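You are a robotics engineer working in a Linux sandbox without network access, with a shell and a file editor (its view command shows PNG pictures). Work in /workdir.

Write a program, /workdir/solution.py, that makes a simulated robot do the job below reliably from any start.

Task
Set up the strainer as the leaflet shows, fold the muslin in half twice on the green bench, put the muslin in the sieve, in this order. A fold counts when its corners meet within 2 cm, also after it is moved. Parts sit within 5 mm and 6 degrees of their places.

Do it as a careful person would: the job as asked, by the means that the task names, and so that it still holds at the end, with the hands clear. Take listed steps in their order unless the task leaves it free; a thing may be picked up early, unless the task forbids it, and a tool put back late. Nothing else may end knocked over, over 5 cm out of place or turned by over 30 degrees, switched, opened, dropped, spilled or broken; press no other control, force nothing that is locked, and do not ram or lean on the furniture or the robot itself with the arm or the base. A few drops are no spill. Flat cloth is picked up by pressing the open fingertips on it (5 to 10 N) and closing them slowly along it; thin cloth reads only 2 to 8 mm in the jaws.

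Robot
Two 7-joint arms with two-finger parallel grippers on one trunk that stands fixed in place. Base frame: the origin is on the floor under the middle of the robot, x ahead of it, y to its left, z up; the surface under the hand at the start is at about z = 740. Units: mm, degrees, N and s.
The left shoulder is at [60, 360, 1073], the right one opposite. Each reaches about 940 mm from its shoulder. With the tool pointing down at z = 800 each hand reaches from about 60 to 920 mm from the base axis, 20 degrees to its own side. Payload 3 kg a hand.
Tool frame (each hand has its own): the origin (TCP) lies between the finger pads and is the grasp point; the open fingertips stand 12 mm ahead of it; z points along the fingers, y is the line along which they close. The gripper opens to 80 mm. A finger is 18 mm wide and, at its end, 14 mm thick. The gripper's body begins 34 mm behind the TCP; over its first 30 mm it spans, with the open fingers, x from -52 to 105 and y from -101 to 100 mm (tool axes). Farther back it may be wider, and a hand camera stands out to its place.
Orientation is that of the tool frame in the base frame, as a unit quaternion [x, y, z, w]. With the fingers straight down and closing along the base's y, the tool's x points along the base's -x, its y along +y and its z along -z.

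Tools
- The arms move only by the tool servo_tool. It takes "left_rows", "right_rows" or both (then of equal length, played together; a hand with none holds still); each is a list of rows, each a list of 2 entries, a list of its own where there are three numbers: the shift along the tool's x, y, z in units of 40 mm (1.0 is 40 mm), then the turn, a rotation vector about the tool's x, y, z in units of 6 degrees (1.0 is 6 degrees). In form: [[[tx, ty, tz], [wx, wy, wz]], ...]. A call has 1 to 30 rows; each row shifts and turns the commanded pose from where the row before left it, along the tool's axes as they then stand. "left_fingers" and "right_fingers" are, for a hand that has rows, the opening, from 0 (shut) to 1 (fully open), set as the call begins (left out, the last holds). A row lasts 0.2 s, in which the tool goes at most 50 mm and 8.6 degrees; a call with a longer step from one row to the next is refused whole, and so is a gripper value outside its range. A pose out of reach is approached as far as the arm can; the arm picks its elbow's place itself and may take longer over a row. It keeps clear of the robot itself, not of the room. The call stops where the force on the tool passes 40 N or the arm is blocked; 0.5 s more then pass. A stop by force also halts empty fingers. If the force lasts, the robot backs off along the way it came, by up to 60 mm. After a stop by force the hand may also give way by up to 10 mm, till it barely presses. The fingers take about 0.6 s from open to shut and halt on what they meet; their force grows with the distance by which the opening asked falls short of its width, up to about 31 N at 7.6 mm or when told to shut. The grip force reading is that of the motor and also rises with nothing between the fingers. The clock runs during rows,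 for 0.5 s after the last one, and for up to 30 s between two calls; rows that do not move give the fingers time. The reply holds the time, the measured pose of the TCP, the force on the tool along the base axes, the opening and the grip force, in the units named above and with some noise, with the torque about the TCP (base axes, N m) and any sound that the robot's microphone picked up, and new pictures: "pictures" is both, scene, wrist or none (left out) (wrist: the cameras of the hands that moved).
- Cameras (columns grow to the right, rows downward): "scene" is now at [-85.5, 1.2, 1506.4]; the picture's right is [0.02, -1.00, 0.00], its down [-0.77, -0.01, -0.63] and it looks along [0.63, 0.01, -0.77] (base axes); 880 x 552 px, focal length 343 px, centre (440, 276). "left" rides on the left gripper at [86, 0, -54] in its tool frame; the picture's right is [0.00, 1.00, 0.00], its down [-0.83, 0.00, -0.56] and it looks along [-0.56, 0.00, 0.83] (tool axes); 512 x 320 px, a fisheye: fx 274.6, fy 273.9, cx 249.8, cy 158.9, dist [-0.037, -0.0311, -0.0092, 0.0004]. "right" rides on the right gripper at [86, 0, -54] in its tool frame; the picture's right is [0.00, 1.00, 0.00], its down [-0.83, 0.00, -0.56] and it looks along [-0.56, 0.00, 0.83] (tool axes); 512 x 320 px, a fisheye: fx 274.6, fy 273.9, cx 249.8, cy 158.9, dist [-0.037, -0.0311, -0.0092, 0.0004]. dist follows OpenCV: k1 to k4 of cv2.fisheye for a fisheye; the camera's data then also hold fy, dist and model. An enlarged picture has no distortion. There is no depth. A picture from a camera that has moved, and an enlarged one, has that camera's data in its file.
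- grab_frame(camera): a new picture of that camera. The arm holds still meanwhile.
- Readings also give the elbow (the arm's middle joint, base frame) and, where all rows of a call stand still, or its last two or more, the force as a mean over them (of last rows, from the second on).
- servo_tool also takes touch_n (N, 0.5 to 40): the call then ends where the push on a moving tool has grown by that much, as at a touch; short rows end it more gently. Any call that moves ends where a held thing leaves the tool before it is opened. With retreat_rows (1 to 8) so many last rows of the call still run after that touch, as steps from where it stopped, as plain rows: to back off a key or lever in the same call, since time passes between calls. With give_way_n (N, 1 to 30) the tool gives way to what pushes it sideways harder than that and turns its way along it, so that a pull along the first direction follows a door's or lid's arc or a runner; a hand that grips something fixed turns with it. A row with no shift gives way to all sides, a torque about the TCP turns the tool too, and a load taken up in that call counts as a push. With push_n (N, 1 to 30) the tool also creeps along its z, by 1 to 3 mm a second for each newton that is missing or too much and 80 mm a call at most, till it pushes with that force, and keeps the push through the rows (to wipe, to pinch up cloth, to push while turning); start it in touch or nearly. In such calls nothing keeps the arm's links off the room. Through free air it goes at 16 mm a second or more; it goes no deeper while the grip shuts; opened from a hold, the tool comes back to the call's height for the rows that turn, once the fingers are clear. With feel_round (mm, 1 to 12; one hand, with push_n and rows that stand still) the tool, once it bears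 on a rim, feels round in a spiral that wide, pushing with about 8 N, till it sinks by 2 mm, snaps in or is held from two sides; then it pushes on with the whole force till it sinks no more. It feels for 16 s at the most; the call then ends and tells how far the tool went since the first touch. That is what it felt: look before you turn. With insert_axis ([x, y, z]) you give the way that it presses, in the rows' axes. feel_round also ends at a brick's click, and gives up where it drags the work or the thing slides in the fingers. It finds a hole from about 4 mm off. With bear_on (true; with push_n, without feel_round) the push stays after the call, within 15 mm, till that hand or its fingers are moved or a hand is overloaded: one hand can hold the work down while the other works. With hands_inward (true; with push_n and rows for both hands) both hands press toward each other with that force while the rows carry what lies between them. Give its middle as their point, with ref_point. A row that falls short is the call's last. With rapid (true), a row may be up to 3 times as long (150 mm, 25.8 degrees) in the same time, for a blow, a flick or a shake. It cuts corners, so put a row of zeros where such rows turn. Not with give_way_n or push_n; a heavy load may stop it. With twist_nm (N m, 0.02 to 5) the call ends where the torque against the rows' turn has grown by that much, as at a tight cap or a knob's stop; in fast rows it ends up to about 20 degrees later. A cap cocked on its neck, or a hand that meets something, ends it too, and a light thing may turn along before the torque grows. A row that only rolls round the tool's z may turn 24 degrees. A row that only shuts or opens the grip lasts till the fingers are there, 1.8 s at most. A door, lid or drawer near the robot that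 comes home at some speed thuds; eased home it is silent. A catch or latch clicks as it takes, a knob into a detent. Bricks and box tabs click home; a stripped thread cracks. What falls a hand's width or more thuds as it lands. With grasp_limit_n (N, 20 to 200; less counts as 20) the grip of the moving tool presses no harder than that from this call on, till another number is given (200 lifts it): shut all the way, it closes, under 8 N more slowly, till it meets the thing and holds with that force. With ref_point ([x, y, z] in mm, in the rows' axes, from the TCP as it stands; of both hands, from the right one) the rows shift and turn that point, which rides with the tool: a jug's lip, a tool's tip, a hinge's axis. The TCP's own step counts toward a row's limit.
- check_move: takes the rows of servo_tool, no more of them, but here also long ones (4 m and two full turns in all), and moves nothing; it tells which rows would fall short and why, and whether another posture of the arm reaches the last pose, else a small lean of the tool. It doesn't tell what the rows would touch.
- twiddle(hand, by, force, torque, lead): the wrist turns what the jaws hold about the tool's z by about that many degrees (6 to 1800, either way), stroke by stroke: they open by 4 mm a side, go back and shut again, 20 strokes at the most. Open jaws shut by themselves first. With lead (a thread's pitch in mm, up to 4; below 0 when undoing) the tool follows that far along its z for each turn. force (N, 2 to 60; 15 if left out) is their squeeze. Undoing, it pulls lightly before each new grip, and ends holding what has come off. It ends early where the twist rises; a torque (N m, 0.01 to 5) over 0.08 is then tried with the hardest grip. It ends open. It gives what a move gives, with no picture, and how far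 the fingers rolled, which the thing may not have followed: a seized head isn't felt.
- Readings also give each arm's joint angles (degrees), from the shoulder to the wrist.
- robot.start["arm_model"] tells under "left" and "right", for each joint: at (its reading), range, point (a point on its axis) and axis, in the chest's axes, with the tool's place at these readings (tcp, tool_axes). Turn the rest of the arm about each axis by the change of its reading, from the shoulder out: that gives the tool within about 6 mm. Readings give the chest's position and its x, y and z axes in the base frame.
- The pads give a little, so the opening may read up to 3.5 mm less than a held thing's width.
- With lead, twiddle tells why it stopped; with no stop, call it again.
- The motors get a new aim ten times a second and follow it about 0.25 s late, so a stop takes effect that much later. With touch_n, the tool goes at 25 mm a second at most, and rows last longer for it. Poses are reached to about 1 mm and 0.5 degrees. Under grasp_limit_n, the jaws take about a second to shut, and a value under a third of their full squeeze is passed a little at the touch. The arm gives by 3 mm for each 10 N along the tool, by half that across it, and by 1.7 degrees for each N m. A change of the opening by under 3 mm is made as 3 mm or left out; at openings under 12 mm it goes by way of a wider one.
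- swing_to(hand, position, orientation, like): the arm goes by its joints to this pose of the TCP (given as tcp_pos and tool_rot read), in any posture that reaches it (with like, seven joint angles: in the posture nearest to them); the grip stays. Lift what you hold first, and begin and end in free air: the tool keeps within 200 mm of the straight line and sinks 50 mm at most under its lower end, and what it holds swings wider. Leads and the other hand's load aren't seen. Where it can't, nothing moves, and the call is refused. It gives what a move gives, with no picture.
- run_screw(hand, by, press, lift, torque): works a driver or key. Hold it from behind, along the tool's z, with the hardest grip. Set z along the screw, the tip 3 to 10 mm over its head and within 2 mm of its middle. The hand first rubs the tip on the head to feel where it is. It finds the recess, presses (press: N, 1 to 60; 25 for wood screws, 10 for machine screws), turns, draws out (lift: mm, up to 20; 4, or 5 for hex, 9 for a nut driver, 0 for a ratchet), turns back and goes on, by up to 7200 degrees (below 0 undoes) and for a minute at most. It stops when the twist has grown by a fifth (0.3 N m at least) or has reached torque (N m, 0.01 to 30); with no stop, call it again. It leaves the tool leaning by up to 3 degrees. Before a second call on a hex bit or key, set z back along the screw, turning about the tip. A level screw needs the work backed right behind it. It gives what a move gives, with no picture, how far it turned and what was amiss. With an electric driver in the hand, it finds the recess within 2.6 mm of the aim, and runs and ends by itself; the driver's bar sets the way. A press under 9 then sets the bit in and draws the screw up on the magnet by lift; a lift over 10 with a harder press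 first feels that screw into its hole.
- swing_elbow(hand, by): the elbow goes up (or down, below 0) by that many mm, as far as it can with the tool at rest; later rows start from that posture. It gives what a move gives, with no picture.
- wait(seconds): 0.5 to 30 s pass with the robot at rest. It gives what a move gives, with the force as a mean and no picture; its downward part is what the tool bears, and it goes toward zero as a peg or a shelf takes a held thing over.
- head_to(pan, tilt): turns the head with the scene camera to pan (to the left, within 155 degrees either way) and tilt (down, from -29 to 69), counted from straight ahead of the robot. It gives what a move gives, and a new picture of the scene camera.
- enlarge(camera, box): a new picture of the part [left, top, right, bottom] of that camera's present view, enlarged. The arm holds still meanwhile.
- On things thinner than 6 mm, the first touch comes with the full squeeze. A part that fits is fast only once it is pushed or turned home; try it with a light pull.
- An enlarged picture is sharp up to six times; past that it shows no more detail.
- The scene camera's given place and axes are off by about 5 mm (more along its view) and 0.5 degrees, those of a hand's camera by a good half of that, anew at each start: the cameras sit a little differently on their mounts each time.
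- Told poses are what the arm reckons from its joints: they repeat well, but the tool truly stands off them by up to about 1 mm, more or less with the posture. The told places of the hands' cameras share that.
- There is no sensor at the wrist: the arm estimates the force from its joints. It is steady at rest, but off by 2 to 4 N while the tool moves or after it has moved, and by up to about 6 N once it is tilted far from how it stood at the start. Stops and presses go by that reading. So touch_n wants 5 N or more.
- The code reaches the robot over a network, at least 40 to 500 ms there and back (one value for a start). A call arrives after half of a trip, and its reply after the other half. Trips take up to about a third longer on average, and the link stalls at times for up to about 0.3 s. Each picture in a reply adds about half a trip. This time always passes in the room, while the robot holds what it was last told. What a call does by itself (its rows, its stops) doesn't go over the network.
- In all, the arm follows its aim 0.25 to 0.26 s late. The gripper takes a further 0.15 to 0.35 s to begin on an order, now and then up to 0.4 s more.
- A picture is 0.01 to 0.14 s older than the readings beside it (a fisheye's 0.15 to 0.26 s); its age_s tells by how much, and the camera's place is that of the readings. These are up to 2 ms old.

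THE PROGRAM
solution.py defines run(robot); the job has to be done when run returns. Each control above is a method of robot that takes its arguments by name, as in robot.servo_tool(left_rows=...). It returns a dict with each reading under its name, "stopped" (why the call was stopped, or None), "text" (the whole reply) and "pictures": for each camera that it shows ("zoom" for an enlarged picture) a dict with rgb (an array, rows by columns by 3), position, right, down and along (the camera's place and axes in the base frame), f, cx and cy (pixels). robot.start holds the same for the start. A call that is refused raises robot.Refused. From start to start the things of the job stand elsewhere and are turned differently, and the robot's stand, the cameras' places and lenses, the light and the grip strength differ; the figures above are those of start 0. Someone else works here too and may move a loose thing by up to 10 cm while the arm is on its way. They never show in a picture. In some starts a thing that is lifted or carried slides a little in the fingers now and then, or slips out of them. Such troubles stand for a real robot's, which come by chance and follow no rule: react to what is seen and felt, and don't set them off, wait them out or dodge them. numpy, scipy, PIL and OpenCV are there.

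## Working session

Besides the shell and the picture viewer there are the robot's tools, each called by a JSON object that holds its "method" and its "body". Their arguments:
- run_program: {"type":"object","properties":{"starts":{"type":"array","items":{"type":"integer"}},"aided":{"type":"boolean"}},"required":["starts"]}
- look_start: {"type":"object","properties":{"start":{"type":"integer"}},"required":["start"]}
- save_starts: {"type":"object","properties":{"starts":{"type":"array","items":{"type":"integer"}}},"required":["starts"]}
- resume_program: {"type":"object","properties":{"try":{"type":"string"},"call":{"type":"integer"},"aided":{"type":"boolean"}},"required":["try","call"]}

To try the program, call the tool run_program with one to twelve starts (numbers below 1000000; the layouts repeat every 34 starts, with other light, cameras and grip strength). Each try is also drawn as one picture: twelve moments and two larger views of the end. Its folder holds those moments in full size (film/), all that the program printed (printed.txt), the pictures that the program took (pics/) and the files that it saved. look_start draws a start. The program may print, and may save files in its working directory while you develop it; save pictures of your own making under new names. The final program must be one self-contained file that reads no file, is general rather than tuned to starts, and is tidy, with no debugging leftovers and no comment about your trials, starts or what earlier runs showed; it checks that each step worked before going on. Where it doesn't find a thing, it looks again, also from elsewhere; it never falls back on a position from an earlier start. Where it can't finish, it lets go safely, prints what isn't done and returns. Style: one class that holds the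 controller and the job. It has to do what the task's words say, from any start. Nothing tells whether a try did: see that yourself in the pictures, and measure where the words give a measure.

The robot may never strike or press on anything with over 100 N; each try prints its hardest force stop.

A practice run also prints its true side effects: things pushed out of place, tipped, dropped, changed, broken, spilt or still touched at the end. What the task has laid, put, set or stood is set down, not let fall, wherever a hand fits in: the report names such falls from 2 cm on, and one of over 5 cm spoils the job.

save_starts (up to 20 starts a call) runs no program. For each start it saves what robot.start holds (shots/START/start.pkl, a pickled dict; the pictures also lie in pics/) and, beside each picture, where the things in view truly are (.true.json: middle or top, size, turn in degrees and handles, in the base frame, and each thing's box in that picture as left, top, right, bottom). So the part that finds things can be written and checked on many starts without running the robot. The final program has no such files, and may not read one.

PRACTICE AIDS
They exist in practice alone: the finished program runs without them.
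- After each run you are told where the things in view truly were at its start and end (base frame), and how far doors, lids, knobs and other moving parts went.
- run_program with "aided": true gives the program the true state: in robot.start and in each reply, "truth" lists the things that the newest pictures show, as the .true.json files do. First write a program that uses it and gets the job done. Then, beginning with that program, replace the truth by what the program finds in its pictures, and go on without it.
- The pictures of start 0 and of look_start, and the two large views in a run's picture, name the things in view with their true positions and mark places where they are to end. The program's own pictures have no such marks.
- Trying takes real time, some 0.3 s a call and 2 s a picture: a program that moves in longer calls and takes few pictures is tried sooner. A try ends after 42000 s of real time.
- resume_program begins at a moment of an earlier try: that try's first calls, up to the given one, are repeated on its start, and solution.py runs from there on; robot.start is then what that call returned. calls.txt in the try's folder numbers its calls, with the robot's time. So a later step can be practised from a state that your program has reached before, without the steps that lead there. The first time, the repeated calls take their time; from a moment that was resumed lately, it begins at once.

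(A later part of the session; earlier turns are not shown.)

View /workdir/view/a.png

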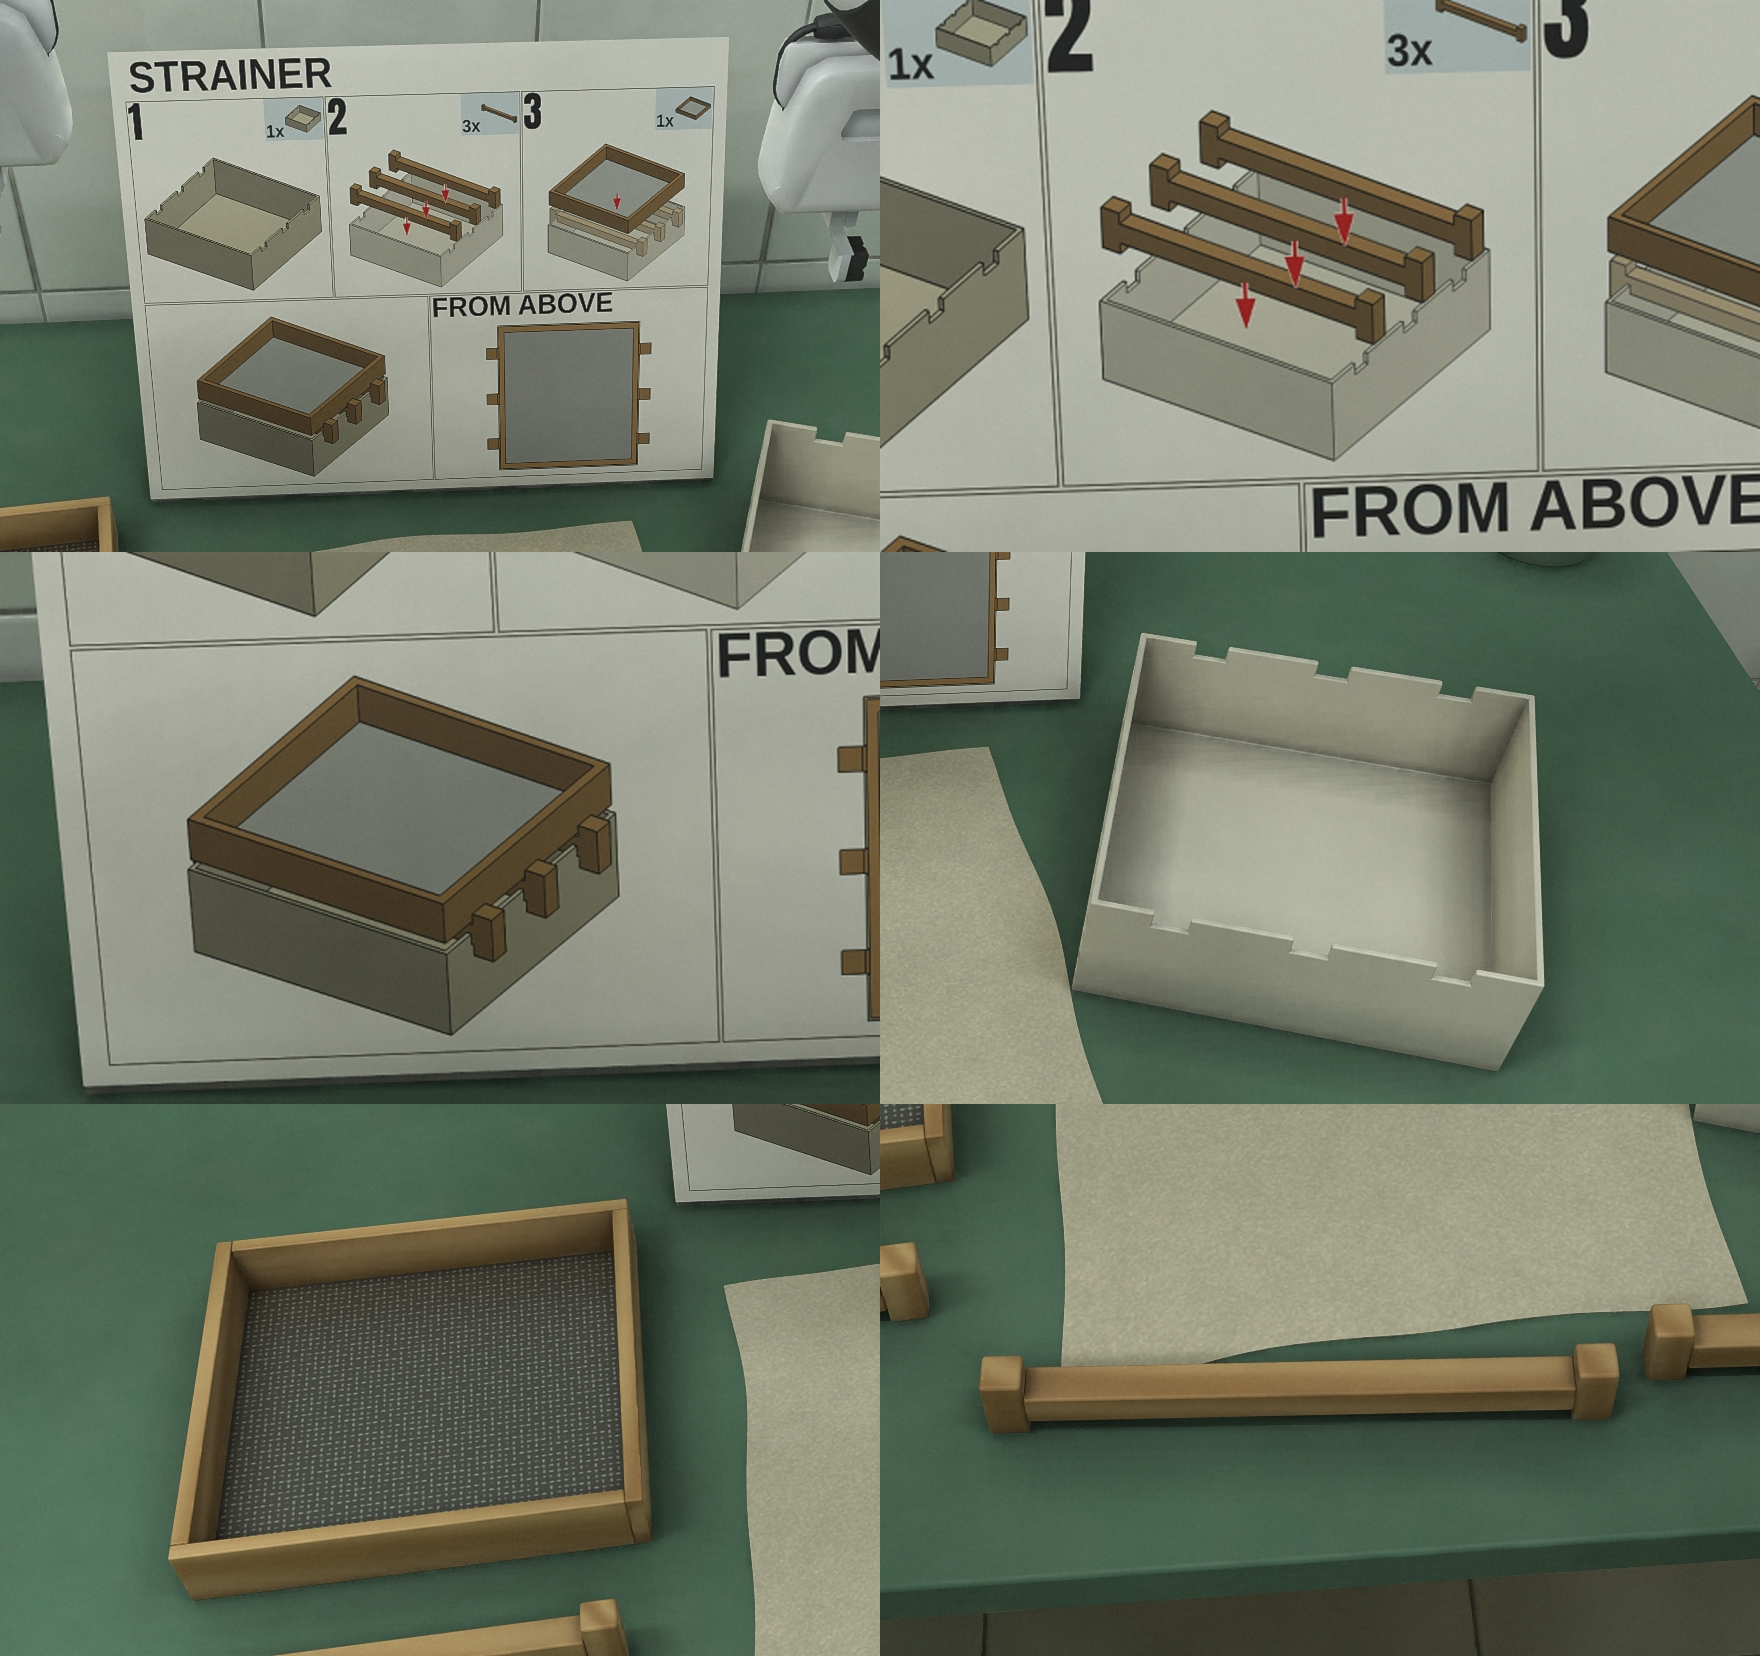

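```bash
cd /workdir && cat > dev/base.py <<'E'
import numpy as np, cv2, pickle, time
from scipy.spatial.transform import Rotation as Rot, Slerp
Z=740.0
def rot(axis,deg):
    a=np.asarray(axis,float); return Rot.from_rotvec(a/np.linalg.norm(a)*np.radians(deg)).as_matrix()
DOWN=np.diag([-1.,1,-1])
def pose(p,yaw=0,lean=None,tx=0,ty=0):
    T=np.eye(4); T[:3,3]=p
    R=rot([0,0,1],yaw)@DOWN@rot([1,0,0],tx)@rot([0,1,0],ty)
    if lean is not None and np.linalg.norm(lean)>0:
        R=rot([-lean[1],lean[0],0],np.linalg.norm(lean))@R
    T[:3,:3]=R; return T
class B:
    def __init__(s,robot):
        s.r=robot; s.st=dict(robot.start); s.t0=time.time()
    def upd(s,r):
        s.st.update(r); 
        if r.get('stopped'): print('STOP',r['stopped'])
        for k in r:
            if not any(x in k for x in ('tcp_pos','tool_rot','ft_','opening','grip_force','joint','elbow','chest','head','truth','pictures','text','stopped','time_s','mean force','taken','times;')): print('  EXTRA',k,r[k])
        return r
    def T(s,h):
        T=np.eye(4); T[:3,3]=s.st[h+'_tcp_pos']; T[:3,:3]=Rot.from_quat(s.st[h+'_tool_rot']).as_matrix(); return T
    def show(s,tag,hs=('left','right')):
        print(f"{tag} t={s.st['time_s']}",*[f"| {h[0]} {s.st[h+'_tcp_pos']} F{s.st[h+'_ft_force']} o{s.st[h+'_opening']} g{s.st[h+'_grip_force']}" for h in hs])
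    def move(s,paths,step=40,turn=8,fingers=None,hold=0,**kw):
        paths={h:[s.T(h)]+(list(p) if isinstance(p,list) else [p]) for h,p in paths.items()}
        n=max(len(p) for p in paths.values())
        for p in paths.values(): p+= [p[-1]]*(n-len(p))
        dense={h:[] for h in paths}
        for i in range(n-1):
            k=1
            for p in paths.values():
                k=max(k,np.ceil(np.linalg.norm(p[i+1][:3,3]-p[i][:3,3])/step),np.ceil(np.degrees(Rot.from_matrix(p[i][:3,:3].T@p[i+1][:3,:3]).magnitude())/turn))
            k=int(k)
            for h,p in paths.items():
                rv=Rot.from_matrix(p[i][:3,:3].T@p[i+1][:3,:3]).as_rotvec()
                for j in range(1,k+1):
                    T=np.eye(4); T[:3,3]=p[i][:3,3]+(p[i+1][:3,3]-p[i][:3,3])*j/k; T[:3,:3]=p[i][:3,:3]@Rot.from_rotvec(rv*j/k).as_matrix()
                    dense[h].append(T)
        for h in dense: dense[h]+=[dense[h][-1]]*hold
        N=len(next(iter(dense.values())))
        for a in range(0,N,30):
            args=dict(kw)
            for h,d in dense.items():
                prev=s.T(h); rows=[]
                for T in d[a:a+30]:
                    D=np.linalg.inv(prev)@T
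                    rows.append([np.round(D[:3,3]/40,5).tolist(),np.round(np.degrees(Rot.from_matrix(D[:3,:3]).as_rotvec())/6,5).tolist()]); prev=T
                args[h+'_rows']=rows
                if fingers is not None and a==0: args[h+'_fingers']=(fingers[h] if isinstance(fingers,dict) else fingers)/80
            r=s.upd(s.r.servo_tool(**args))
            if r['stopped']: break
        return r
    def grip(s,hs,mm,n=5,**kw):
        a={}
        for h in hs: a[h+'_rows']=[[[0,0,0],[0,0,0]]]*n; a[h+'_fingers']=mm/80
        return s.upd(s.r.servo_tool(**a,**kw))
    def off(s,h,d):
        T=s.T(h); T[:3,3]+=d; return T
    def thing(s,n):
        t=s.st['truth']; t=t['things'] if isinstance(t,dict) else t
        return [x for x in t if x['name']==n and 'centre' in x]
    def cloth(s,tag=''):
        m=s.thing('muslin')
        if not m: print(tag,'no muslin'); return None
        m=m[0]; print(tag,'CLOTH',{k:v for k,v in m.items() if k not in('name','corners','box')}); return np.array(m['own_corners'])
    def zoom(s,P,mm):
        p=s.r.start['pictures'].get('scene') if not hasattr(s,'cam') else s.cam
        if p is None: p=s.upd(s.r.grab_frame(camera='scene'))['pictures']['scene']
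        s.cam=p
        d=np.array(P)-p['position']; z=d@p['along']
        u=np.array([p['cx']+p['f']*(d@p['right'])/z,p['cy']+p['f']*(d@p['down'])/z]); w=p['f']*mm/z
        return s.upd(s.r.enlarge(camera='scene',box=[int(u[0]-w),int(u[1]-w*.627),int(u[0]+w),int(u[1]+w*.627)]))['pictures']['zoom']
E
cat > dev/mk.sh <<'E'
#!/bin/bash
cat /workdir/dev/base.py /workdir/dev/$1.py > /workdir/solution.py
E
chmod +x dev/mk.sh
cat > dev/sheet.py <<'E'
import cv2,numpy as np,glob,sys,os
# usage: sheet.py run cols width [indices or a-b]
run=sorted(glob.glob(f'/workdir/runs/{sys.argv[1]}*'))[-1]; cols=int(sys.argv[2]); W=int(sys.argv[3])
fs=[f for f in sorted(glob.glob(run+'/pics/*.png'),key=lambda f:(int(os.path.basename(f).split('_')[0]),f)) if not os.path.basename(f).startswith('000')]
if len(sys.argv)>4:
    keep=[]
    for a in sys.argv[4:]:
        if a.isalpha(): fs=[f for f in fs if a in os.path.basename(f)]; continue
        lo,hi=(a.split('-')+[a])[:2]; keep+=range(int(lo),int(hi)+1)
    if keep: fs=[f for f in fs if int(os.path.basename(f).split('_')[0]) in keep]
H=int(W*.627); ims=[]
for f in fs:
    im=cv2.imread(f); k=min(W/im.shape[1],H/im.shape[0]); im=cv2.resize(im,None,fx=k,fy=k,interpolation=cv2.INTER_AREA)
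    o=np.zeros((H,W,3),np.uint8); o[:im.shape[0],:im.shape[1]]=im[:H,:W]; cv2.putText(o,os.path.basename(f)[:-4],(4,16),0,.55,(0,255,255),1); ims.append(o)
while len(ims)%cols: ims.append(np.zeros_like(ims[0]))
cv2.imwrite('/workdir/view/a.png',np.vstack([np.hstack(ims[i:i+cols]) for i in range(0,len(ims),cols)])); print(run,len(fs))
E
cat > dev/e1.py <<'E'
def run(robot):
    s=B(robot)
    c=s.cloth('start')
    nl,nr=c[0],c[1]
    ey=(nl-nr)/np.linalg.norm(nl-nr); ex=np.cross(ey,[0,0,1])
    yaw=np.degrees(np.arctan2(ex[1],ex[0]))
    pl=nl-ey*22+ex*12; pr=nr+ey*22+ex*12
    P={'left':pl,'right':pr}
    at=lambda z,dx=0,w=0:{h:pose([*(p+ex*dx+ey*w*(1 if h=='left' else -1))[:2],Z+12+z],yaw) for h,p in P.items()}
    H=['left','right']
    s.move(at(120),fingers=30); s.move(at(10),pictures='wrist'); s.show('above')
    s.grip(H,30,n=8,push_n=7); s.show('push')
    s.grip(H,0,n=8,push_n=7,pictures='wrist'); s.show('closed'); s.cloth()
    s.move(at(40),step=15,pictures='wrist'); s.show('lift'); 
    s.zoom((pl+pr)/2+[0,0,30],260); s.cloth()
    w=(322-44-np.linalg.norm(pl-pr))/2-15
    s.move(at(200,60,w),step=25); s.zoom((pl+pr)/2+[60,0,100],330); s.cloth()
    s.move(at(360,140,w),step=25); s.zoom((pl+pr)/2+[140,0,180],330); s.cloth(); s.show('hang')
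    s.move(at(310,200,w),step=25); s.zoom((pl+pr)/2+[140,0,180],330); s.cloth()
    s.move(at(60,-20,w),step=20); s.zoom((pl+pr)/2+[140,0,0],330); s.cloth(); s.show('laid')
E
dev/mk.sh e1
```

```text
(no output)
```

{"method": "run_program", "body": {"starts": [10], "aided": true}}

```text
start 10: the program ran to its end; ended at 29 s after 14 calls; force stops 1, the hardest at 40 N; side effects: muslin is still touched; picture: runs/004_start10/film.png
truly, at the start (base frame, mm): straining tub middle [751.0, -448.0, 777.0], turned 117.0 degrees; wooden bearer middle [489.0, 422.0, 759.0], turned 81.0 degrees; wooden bearer middle [438.0, -5.0, 759.0], turned -91.0 degrees; wooden bearer middle [517.0, -384.0, 759.0], turned 81.0 degrees; sieve middle [687.0, 338.0, 758.0], turned 10.0 degrees; muslin middle [667.0, 3.0, 750.0], its own corners [[517.0, 98.0, 741.0], [574.0, -137.0, 741.0], [784.0, -94.0, 741.0], [759.0, 152.0, 741.0]], 57% lying open; green bench top [770.0, 0.0, 740.0], turned -90.0 degrees; sieve top [687.0, 338.0, 744.0], turned 10.0 degrees
truly, at the end (base frame, mm): straining tub middle [751.0, -448.0, 777.0], turned 117.0 degrees; wooden bearer middle [489.0, 422.0, 759.0], turned 81.0 degrees; wooden bearer middle [438.0, -5.0, 759.0], turned -91.0 degrees; wooden bearer middle [517.0, -384.0, 759.0], turned 81.0 degrees; sieve middle [687.0, 338.0, 758.0], turned 10.0 degrees; muslin middle [684.0, 122.0, 758.0], its own corners [[496.0, 84.0, 786.0], [789.0, 172.0, 752.0], [659.0, 45.0, 741.0], [733.0, 212.0, 741.0]], 24% lying open; green bench top [770.0, 0.0, 740.0], turned -90.0 degrees; sieve top [687.0, 338.0, 744.0], turned 10.0 degrees; leaflet middle [938.0, -50.0, 873.0], turned -98.0 degrees
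0], [784.0, -94.0, 741.0], [759.0, 152.0, 741.0]], 'lies_open': 0.57}
STOP stopped in row 8 (right hand): the force on the tool passed its limit at 40 N (the readings are from after the stop) (hand on the other arm); the commanded pose is now the measured one
  EXTRA stops so far 1, the hardest at 40 N
  EXTRA stops so far 1, the hardest at 40 N
above t=4.0 | l [535.2, 83.6, 761.0] F[2.1, 7.9, -1.7] o29.9 g0.0 | r [580.6, -116.1, 762.7] F[-1.4, -6.0, 2.8] o29.9 g0.0
  EXTRA stops so far 1, the hardest at 40 N
push t=6.6 | l [535.5, 83.2, 753.3] F[0.4, 9.4, 6.7] o29.7 g0.0 | r [581.5, -115.5, 752.8] F[-0.2, -5.4, 6.4] o29.9 g0.0
  EXTRA stops so far 1, the hardest at 40 N
closed t=13.8 | l [535.7, 83.2, 753.7] F[1.9, 8.4, 6.5] o1.2 g41.7 | r [582.1, -115.8, 752.5] F[-1.2, -7.6, 8.6] o0.0 g0.1
 CLOTH {'centre': [669.0, 8.0, 750.0], 'top_z': 775.0, 'own_corners': [[518.0, 72.0, 740.0], [571.0, -123.0, 740.0], [784.0, -94.0, 741.0], [760.0, 153.0, 741.0]], 'lies_open': 0.57}
  EXTRA stops so far 1, the hardest at 40 N
lift t=15.4 | l [534.1, 83.1, 787.8] F[1.9, 16.5, -2.0] o1.2 g42.0 | r [579.9, -115.9, 787.1] F[-0.3, -13.7, -1.8] o0.0 g0.1
 CLOTH {'centre': [668.0, 8.0, 751.0], 'top_z': 786.0, 'own_corners': [[516.0, 84.0, 762.0], [568.0, -133.0, 741.0], [784.0, -94.0, 741.0], [760.0, 153.0, 741.0]], 'lies_open': 0.58}
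  EXTRA stops so far 1, the hardest at 40 N
 CLOTH {'centre': [656.0, 40.0, 786.0], 'top_z': 945.0, 'own_corners': [[565.0, 112.0, 937.0], [484.0, -11.0, 741.0], [782.0, -116.0, 741.0], [720.0, 192.0, 741.0]], 'lies_open': 0.63}
  EXTRA stops so far 1, the hardest at 40 N
 CLOTH {'centre': [695.0, 138.0, 892.0], 'top_z': 1102.0, 'own_corners': [[645.0, 143.0, 1095.0], [678.0, 168.0, 801.0], [705.0, 33.0, 741.0], [626.0, 133.0, 848.0]], 'lies_open': 0.13}
hang t=21.2 | l [663.9, 136.1, 1111.6] F[-0.6, 0.1, -0.9] o1.2 g42.0 | r [722.2, -103.8, 1111.5] F[0.1, 1.2, -1.7] o0.0 g0.0
  EXTRA stops so far 1, the hardest at 40 N
 CLOTH {'centre': [736.0, 156.0, 849.0], 'top_z': 1053.0, 'own_corners': [[703.0, 158.0, 1046.0], [750.0, 207.0, 754.0], [694.0, 33.0, 748.0], [685.0, 180.0, 798.0]], 'lies_open': 0.17}
  EXTRA stops so far 1, the hardest at 40 N
 CLOTH {'centre': [684.0, 122.0, 758.0], 'top_z': 803.0, 'own_corners': [[496.0, 84.0, 786.0], [789.0, 172.0, 752.0], [659.0, 45.0, 741.0], [733.0, 212.0, 741.0]], 'lies_open': 0.24}
laid t=28.1 | l [507.8, 99.3, 812.7] F[0.1, -1.1, -0.2] o1.2 g42.3 | r [567.2, -142.1, 812.6] F[0.6, 0.5, 1.8] o0.0 g0.0
```

```bash
cd /workdir; cat $(ls -d runs/* | tail -1)/printed.txt; python3 dev/sheet.py "" 3 580
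```

```text
start CLOTH {'centre': [667.0, 3.0, 750.0], 'top_z': 776.0, 'own_corners': [[517.0, 98.0, 741.0], [574.0, -137.0, 741.0], [784.0, -94.0, 741.0], [759.0, 152.0, 741.0]], 'lies_open': 0.57}
STOP stopped in row 8 (right hand): the force on the tool passed its limit at 40 N (the readings are from after the stop) (hand on the other arm); the commanded pose is now the measured one
  EXTRA stops so far 1, the hardest at 40 N
  EXTRA stops so far 1, the hardest at 40 N
above t=4.0 | l [535.2, 83.6, 761.0] F[2.1, 7.9, -1.7] o29.9 g0.0 | r [580.6, -116.1, 762.7] F[-1.4, -6.0, 2.8] o29.9 g0.0
  EXTRA stops so far 1, the hardest at 40 N
push t=6.6 | l [535.5, 83.2, 753.3] F[0.4, 9.4, 6.7] o29.7 g0.0 | r [581.5, -115.5, 752.8] F[-0.2, -5.4, 6.4] o29.9 g0.0
  EXTRA stops so far 1, the hardest at 40 N
closed t=13.8 | l [535.7, 83.2, 753.7] F[1.9, 8.4, 6.5] o1.2 g41.7 | r [582.1, -115.8, 752.5] F[-1.2, -7.6, 8.6] o0.0 g0.1
 CLOTH {'centre': [669.0, 8.0, 750.0], 'top_z': 775.0, 'own_corners': [[518.0, 72.0, 740.0], [571.0, -123.0, 740.0], [784.0, -94.0, 741.0], [760.0, 153.0, 741.0]], 'lies_open': 0.57}
  EXTRA stops so far 1, the hardest at 40 N
lift t=15.4 | l [534.1, 83.1, 787.8] F[1.9, 16.5, -2.0] o1.2 g42.0 | r [579.9, -115.9, 787.1] F[-0.3, -13.7, -1.8] o0.0 g0.1
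 CLOTH {'centre': [668.0, 8.0, 751.0], 'top_z': 786.0, 'own_corners': [[516.0, 84.0, 762.0], [568.0, -133.0, 741.0], [784.0, -94.0, 741.0], [760.0, 153.0, 741.0]], 'lies_open': 0.58}
  EXTRA stops so far 1, the hardest at 40 N
 CLOTH {'centre': [656.0, 40.0, 786.0], 'top_z': 945.0, 'own_corners': [[565.0, 112.0, 937.0], [484.0, -11.0, 741.0], [782.0, -116.0, 741.0], [720.0, 192.0, 741.0]], 'lies_open': 0.63}
  EXTRA stops so far 1, the hardest at 40 N
 CLOTH {'centre': [695.0, 138.0, 892.0], 'top_z': 1102.0, 'own_corners': [[645.0, 143.0, 1095.0], [678.0, 168.0, 801.0], [705.0, 33.0, 741.0], [626.0, 133.0, 848.0]], 'lies_open': 0.13}
hang t=21.2 | l [663.9, 136.1, 1111.6] F[-0.6, 0.1, -0.9] o1.2 g42.0 | r [722.2, -103.8, 1111.5] F[0.1, 1.2, -1.7] o0.0 g0.0
  EXTRA stops so far 1, the hardest at 40 N
 CLOTH {'centre': [736.0, 156.0, 849.0], 'top_z': 1053.0, 'own_corners': [[703.0, 158.0, 1046.0], [750.0, 207.0, 754.0], [694.0, 33.0, 748.0], [685.0, 180.0, 798.0]], 'lies_open': 0.17}
  EXTRA stops so far 1, the hardest at 40 N
 CLOTH {'centre': [684.0, 122.0, 758.0], 'top_z': 803.0, 'own_corners': [[496.0, 84.0, 786.0], [789.0, 172.0, 752.0], [659.0, 45.0, 741.0], [733.0, 212.0, 741.0]], 'lies_open': 0.24}
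laid t=28.1 | l [507.8, 99.3, 812.7] F[0.1, -1.1, -0.2] o1.2 g42.3 | r [567.2, -142.1, 812.6] F[0.6, 0.5, 1.8] o0.0 g0.0
/workdir/runs/004_start10 11
```

View /workdir/view/a.png

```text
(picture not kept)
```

```bash
cd /workdir && python3 - <<'E'
t=open('dev/base.py').read()
t=t.replace("Z=740.0\n","Z=740.0\n_log=open('log.txt','a')\nimport builtins\ndef print(*a): builtins.print(*a,file=_log,flush=True)\n")
t=t.replace("'taken',","'taken','stops so far',")
open('dev/base.py','w').write(t)
E
cat > dev/e2.py <<'E'
def run(robot):
    s=B(robot); h='left'
    s.move({'right':pose([400,-500,1050])})
    c=s.cloth('start')
    # (opening, inset of tcp from the edge, closing across the edge?, force)
    trials=[(30,30,1,7),(20,20,1,7),(14,14,1,7),(30,12,1,7),(30,9,0,7),(20,9,0,7),(14,9,0,7),(20,4,0,7)]
    for i,(op,ins,across,F) in enumerate(trials):
        nl,nr=c[0],c[1]
        ey=(nl-nr)/np.linalg.norm(nl-nr); ey[2]=0; ex=np.cross(ey,[0,0,1])
        yaw=np.degrees(np.arctan2(ex[1],ex[0]))
        p=nl-ey*(12 if across else op/2+9)+ex*ins
        if across: yaw-=90
        at=lambda z,d=np.zeros(3):{h:pose([*(p+d)[:2],Z+12+z],yaw)}
        print('==',op,ins,across,F,p.round())
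        s.move(at(80),fingers=op); s.move(at(4),pictures='wrist')
        s.grip([h],op,n=4,push_n=F); s.show('push',[h])
        s.grip([h],0,n=3,push_n=F); s.show('closed',[h])
        s.move(at(25),step=15,pictures='wrist'); s.show('lift',[h]); s.cloth()
        s.move(at(4),step=15); s.grip([h],op+6,n=4)
        s.move(at(60),pictures='wrist'); c=s.cloth('after')
E
dev/mk.sh e2
```

```text
(no output)
```

{"method": "run_program", "body": {"starts": [8], "aided": true}}

```text
start 8: the program ran to its end; ended at 126 s after 65 calls; force stops 0; side effects: none; picture: runs/005_start8/film.png
truly, at the start (base frame, mm): straining tub middle [562.0, -429.0, 777.0], turned 161.0 degrees; wooden bearer middle [338.0, 210.0, 759.0], turned -85.0 degrees; wooden bearer middle [321.0, -109.0, 759.0], turned -78.0 degrees; wooden bearer middle [312.0, -434.0, 759.0], turned -88.0 degrees; sieve middle [558.0, 233.0, 758.0], turned 116.0 degrees; muslin middle [572.0, -100.0, 740.0], its own corners [[391.0, 51.0, 741.0], [422.0, -270.0, 741.0], [745.0, -245.0, 741.0], [713.0, 76.0, 741.0]], 100% lying open; green bench top [620.0, -100.0, 740.0], turned -90.0 degrees; sieve top [558.0, 233.0, 744.0], turned 116.0 degrees
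truly, at the end (base frame, mm): straining tub middle [562.0, -429.0, 777.0], turned 161.0 degrees; wooden bearer middle [338.0, 210.0, 759.0], turned -85.0 degrees; wooden bearer middle [321.0, -109.0, 759.0], turned -78.0 degrees; wooden bearer middle [312.0, -434.0, 759.0], turned -88.0 degrees; sieve middle [558.0, 233.0, 758.0], turned 116.0 degrees; muslin middle [567.0, -97.0, 740.0], its own corners [[388.0, 42.0, 741.0], [419.0, -270.0, 741.0], [741.0, -239.0, 741.0], [703.0, 82.0, 741.0]], 100% lying open; green bench top [620.0, -100.0, 740.0], turned -90.0 degrees; sieve top [558.0, 233.0, 744.0], turned 116.0 degrees
```

```bash
cd /workdir; cut -c1-150 $(ls -d runs/* | tail -1)/log.txt; python3 dev/sheet.py "" 6 300
```

```text
start CLOTH {'centre': [572.0, -100.0, 740.0], 'top_z': 741.0, 'own_corners': [[391.0, 51.0, 741.0], [422.0, -270.0, 741.0], [745.0, -245.0, 741.0], [
== 30 30 1 7 [422.  42. 741.]
push t=8.2 | l [423.3, 41.4, 753.2] F[-0.1, -0.5, 5.7] o29.9 g0.1
closed t=14.4 | l [423.0, 41.3, 753.2] F[-0.8, 0.3, 6.9] o1.6 g2.4
lift t=15.6 | l [421.4, 43.0, 774.8] F[1.2, -0.3, -1.2] o0.7 g0.1
 CLOTH {'centre': [571.0, -99.0, 740.0], 'top_z': 742.0, 'own_corners': [[392.0, 50.0, 741.0], [422.0, -270.0, 741.0], [744.0, -242.0, 741.0], [707.0,
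after CLOTH {'centre': [571.0, -99.0, 740.0], 'top_z': 742.0, 'own_corners': [[392.0, 50.0, 741.0], [422.0, -270.0, 741.0], [744.0, -242.0, 741.0], [7
== 20 20 1 7 [413.  40. 741.]
push t=24.7 | l [413.3, 39.8, 753.1] F[-0.8, -1.1, 7.5] o19.8 g0.2
closed t=30.9 | l [413.4, 40.2, 753.2] F[0.3, -0.7, 5.3] o0.7 g0.8
lift t=32.0 | l [412.6, 40.4, 774.3] F[0.6, -0.1, 0.4] o0.5 g0.1
 CLOTH {'centre': [570.0, -99.0, 740.0], 'top_z': 741.0, 'own_corners': [[390.0, 49.0, 741.0], [422.0, -271.0, 741.0], [744.0, -242.0, 741.0], [707.0,
after CLOTH {'centre': [570.0, -99.0, 740.0], 'top_z': 741.0, 'own_corners': [[390.0, 49.0, 741.0], [422.0, -271.0, 741.0], [744.0, -242.0, 741.0], [7
== 14 14 1 7 [405.  38. 741.]
push t=41.4 | l [405.7, 38.0, 753.3] F[-1.0, 1.3, 7.5] o14.3 g0.0
closed t=43.6 | l [406.5, 37.7, 753.3] F[0.4, 1.0, 7.0] o0.0 g22.1
lift t=44.8 | l [404.1, 39.8, 774.2] F[1.3, 0.4, -0.8] o0.0 g22.5
 CLOTH {'centre': [570.0, -99.0, 740.0], 'top_z': 742.0, 'own_corners': [[388.0, 48.0, 741.0], [422.0, -271.0, 741.0], [744.0, -242.0, 741.0], [707.0,
after CLOTH {'centre': [570.0, -99.0, 740.0], 'top_z': 742.0, 'own_corners': [[388.0, 48.0, 741.0], [422.0, -271.0, 741.0], [744.0, -242.0, 741.0], [7
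== 30 12 1 7 [401.  37. 741.]
push t=54.0 | l [401.6, 37.0, 752.9] F[-0.1, 0.1, 7.2] o29.9 g0.1
closed t=55.8 | l [402.1, 36.0, 753.2] F[1.1, -1.0, 6.8] o0.0 g22.0
lift t=57.2 | l [400.6, 38.5, 774.2] F[0.4, 0.9, 0.0] o0.0 g21.6
 CLOTH {'centre': [567.0, -99.0, 740.0], 'top_z': 741.0, 'own_corners': [[389.0, 45.0, 741.0], [422.0, -274.0, 741.0], [744.0, -239.0, 741.0], [702.0,
after CLOTH {'centre': [567.0, -99.0, 740.0], 'top_z': 741.0, 'own_corners': [[389.0, 45.0, 741.0], [422.0, -274.0, 741.0], [744.0, -239.0, 741.0], [7
== 30 9 0 7 [400.  22. 741.]
push t=68.0 | l [400.2, 21.4, 753.3] F[-0.4, 2.0, 7.4] o29.9 g0.3
closed t=74.2 | l [400.5, 21.3, 753.3] F[-1.0, 1.5, 7.2] o1.4 g2.2
lift t=75.4 | l [399.9, 22.9, 774.9] F[0.8, 0.8, -0.3] o0.5 g0.1
 CLOTH {'centre': [567.0, -97.0, 740.0], 'top_z': 742.0, 'own_corners': [[387.0, 45.0, 741.0], [419.0, -270.0, 741.0], [741.0, -239.0, 741.0], [703.0,
after CLOTH {'centre': [567.0, -97.0, 740.0], 'top_z': 742.0, 'own_corners': [[387.0, 45.0, 741.0], [419.0, -270.0, 741.0], [741.0, -239.0, 741.0], [7
== 20 9 0 7 [398.  27. 741.]
push t=85.4 | l [399.1, 25.8, 753.2] F[0.4, -0.9, 7.6] o19.8 g0.0
closed t=91.6 | l [398.7, 26.2, 753.2] F[1.2, -0.7, 5.5] o0.0 g0.6
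lift t=92.8 | l [397.2, 27.9, 774.3] F[0.2, -0.3, 0.2] o0.0 g0.1
 CLOTH {'centre': [567.0, -97.0, 740.0], 'top_z': 741.0, 'own_corners': [[389.0, 42.0, 741.0], [419.0, -270.0, 741.0], [741.0, -239.0, 741.0], [703.0,
after CLOTH {'centre': [567.0, -97.0, 740.0], 'top_z': 741.0, 'own_corners': [[389.0, 42.0, 741.0], [419.0, -270.0, 741.0], [741.0, -239.0, 741.0], [7
== 14 9 0 7 [399.  27. 741.]
push t=101.7 | l [400.4, 26.9, 753.1] F[0.8, 1.3, 7.5] o14.0 g0.6
closed t=103.9 | l [400.4, 26.7, 753.1] F[-0.1, 0.0, 7.6] o0.0 g22.5
lift t=105.1 | l [398.8, 27.4, 775.0] F[1.2, -0.6, -0.2] o0.0 g21.8
 CLOTH {'centre': [567.0, -97.0, 740.0], 'top_z': 741.0, 'own_corners': [[388.0, 42.0, 741.0], [419.0, -270.0, 741.0], [741.0, -239.0, 741.0], [703.0,
after CLOTH {'centre': [567.0, -97.0, 740.0], 'top_z': 741.0, 'own_corners': [[388.0, 42.0, 741.0], [419.0, -270.0, 741.0], [741.0, -239.0, 741.0], [7
== 20 4 0 7 [394.  23. 741.]
push t=113.7 | l [393.8, 22.9, 753.5] F[0.4, 0.0, 4.5] o20.0 g0.2
closed t=119.9 | l [394.7, 23.0, 753.2] F[1.3, 1.0, 6.3] o1.4 g1.3
lift t=121.1 | l [393.3, 23.9, 775.0] F[0.4, 0.6, 0.5] o0.7 g0.1
 CLOTH {'centre': [567.0, -97.0, 740.0], 'top_z': 741.0, 'own_corners': [[388.0, 42.0, 741.0], [419.0, -270.0, 741.0], [741.0, -239.0, 741.0], [703.0,
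after CLOTH {'centre': [567.0, -97.0, 740.0], 'top_z': 741.0, 'own_corners': [[388.0, 42.0, 741.0], [419.0, -270.0, 741.0], [741.0, -239.0, 741.0], [7
/workdir/runs/005_start8 24
```

View /workdir/view/a.png

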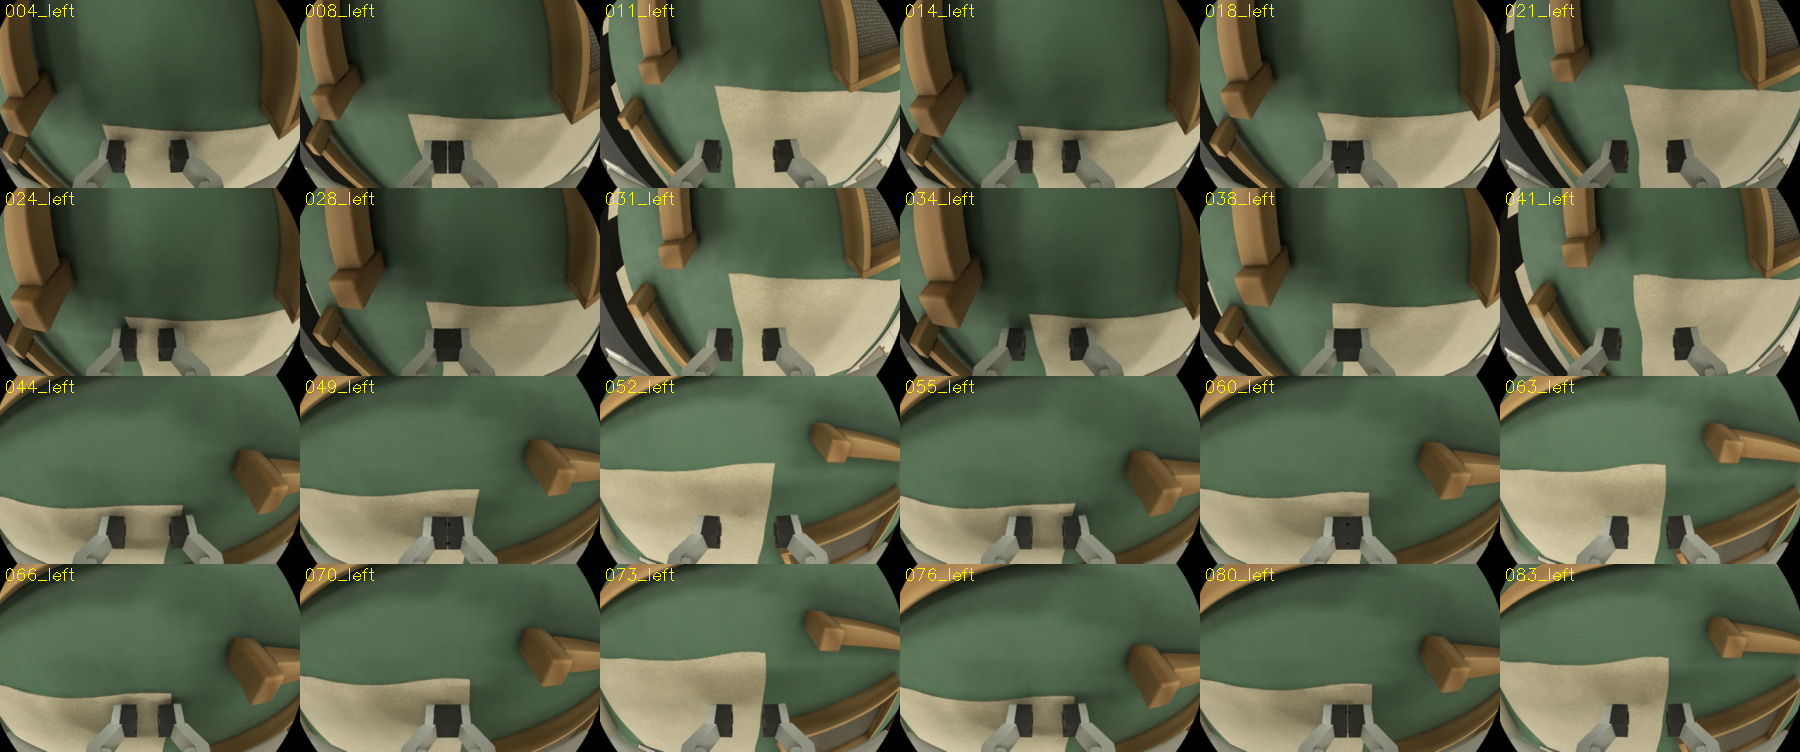

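```bash
cd /workdir && python3 - <<'E'
t=open('dev/base.py').read()
t=t.replace("print(tag,'CLOTH',{k:v for k,v in m.items() if k not in('name','corners','box')})","print(tag,'CLOTH',*[str(np.round(v).astype(int).tolist()).replace(' ','') if isinstance(v,list) else f'{k}={v}' for k,v in m.items() if k not in('name','corners','box','centre')])")
open('dev/base.py','w').write(t)
E
cat > dev/e2.py <<'E'
def run(robot):
    s=B(robot); h='left'
    s.move({'right':pose([400,-500,1050])})
    c=s.cloth('start')
    trials=[(40,38,1,7),(40,38,1,3),(40,38,1,14),(50,40,1,7),(50,5,1,7),(50,-5,1,7),(50,9,0,7),(70,9,0,7)]
    for i,(op,ins,across,F) in enumerate(trials):
        nl,nr=c[0],c[1]
        ey=(nl-nr)/np.linalg.norm(nl-nr); ey[2]=0; ex=np.cross(ey,[0,0,1])
        yaw=np.degrees(np.arctan2(ex[1],ex[0]))
        p=nl-ey*(12 if across else op/2+12)+ex*ins
        if across: yaw-=90
        at=lambda z,d=np.zeros(3):{h:pose([*(p+d)[:2],Z+12+z],yaw)}
        print('==',op,ins,across,F,p.round())
        s.move(at(80),fingers=op); s.move(at(4),pictures='wrist')
        s.grip([h],op,n=4,push_n=F)
        s.grip([h],0,n=8,push_n=F); s.show('closed',[h])
        s.move(at(25),step=15,pictures='wrist'); s.show('lift',[h]); s.cloth()
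        s.move(at(4),step=15); s.grip([h],op+6,n=4)
        s.move(at(60),pictures='wrist'); c=s.cloth('after')
E
dev/mk.sh e2
```

```text
(no output)
```

{"method": "run_program", "body": {"starts": [8], "aided": true}}

```text
start 8: the program ran to its end; ended at 138 s after 65 calls; force stops 0; side effects: none; picture: runs/006_start8/film.png
truly, at the start (base frame, mm): straining tub middle [562.0, -429.0, 777.0], turned 161.0 degrees; wooden bearer middle [338.0, 210.0, 759.0], turned -85.0 degrees; wooden bearer middle [321.0, -109.0, 759.0], turned -78.0 degrees; wooden bearer middle [312.0, -434.0, 759.0], turned -88.0 degrees; sieve middle [558.0, 233.0, 758.0], turned 116.0 degrees; muslin middle [572.0, -100.0, 740.0], its own corners [[391.0, 51.0, 741.0], [422.0, -270.0, 741.0], [745.0, -245.0, 741.0], [713.0, 76.0, 741.0]], 100% lying open; green bench top [620.0, -100.0, 740.0], turned -90.0 degrees; sieve top [558.0, 233.0, 744.0], turned 116.0 degrees
truly, at the end (base frame, mm): straining tub middle [562.0, -429.0, 777.0], turned 161.0 degrees; wooden bearer middle [337.0, 224.0, 759.0], turned -85.0 degrees; wooden bearer middle [321.0, -109.0, 759.0], turned -78.0 degrees; wooden bearer middle [312.0, -434.0, 759.0], turned -88.0 degrees; sieve middle [558.0, 233.0, 758.0], turned 116.0 degrees; muslin middle [478.0, -56.0, 742.0], its own corners [[329.0, 78.0, 741.0], [329.0, -206.0, 741.0], [652.0, -198.0, 741.0], [590.0, 116.0, 741.0]], 92% lying open; green bench top [620.0, -100.0, 740.0], turned -90.0 degrees; sieve top [558.0, 233.0, 744.0], turned 116.0 degrees
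```

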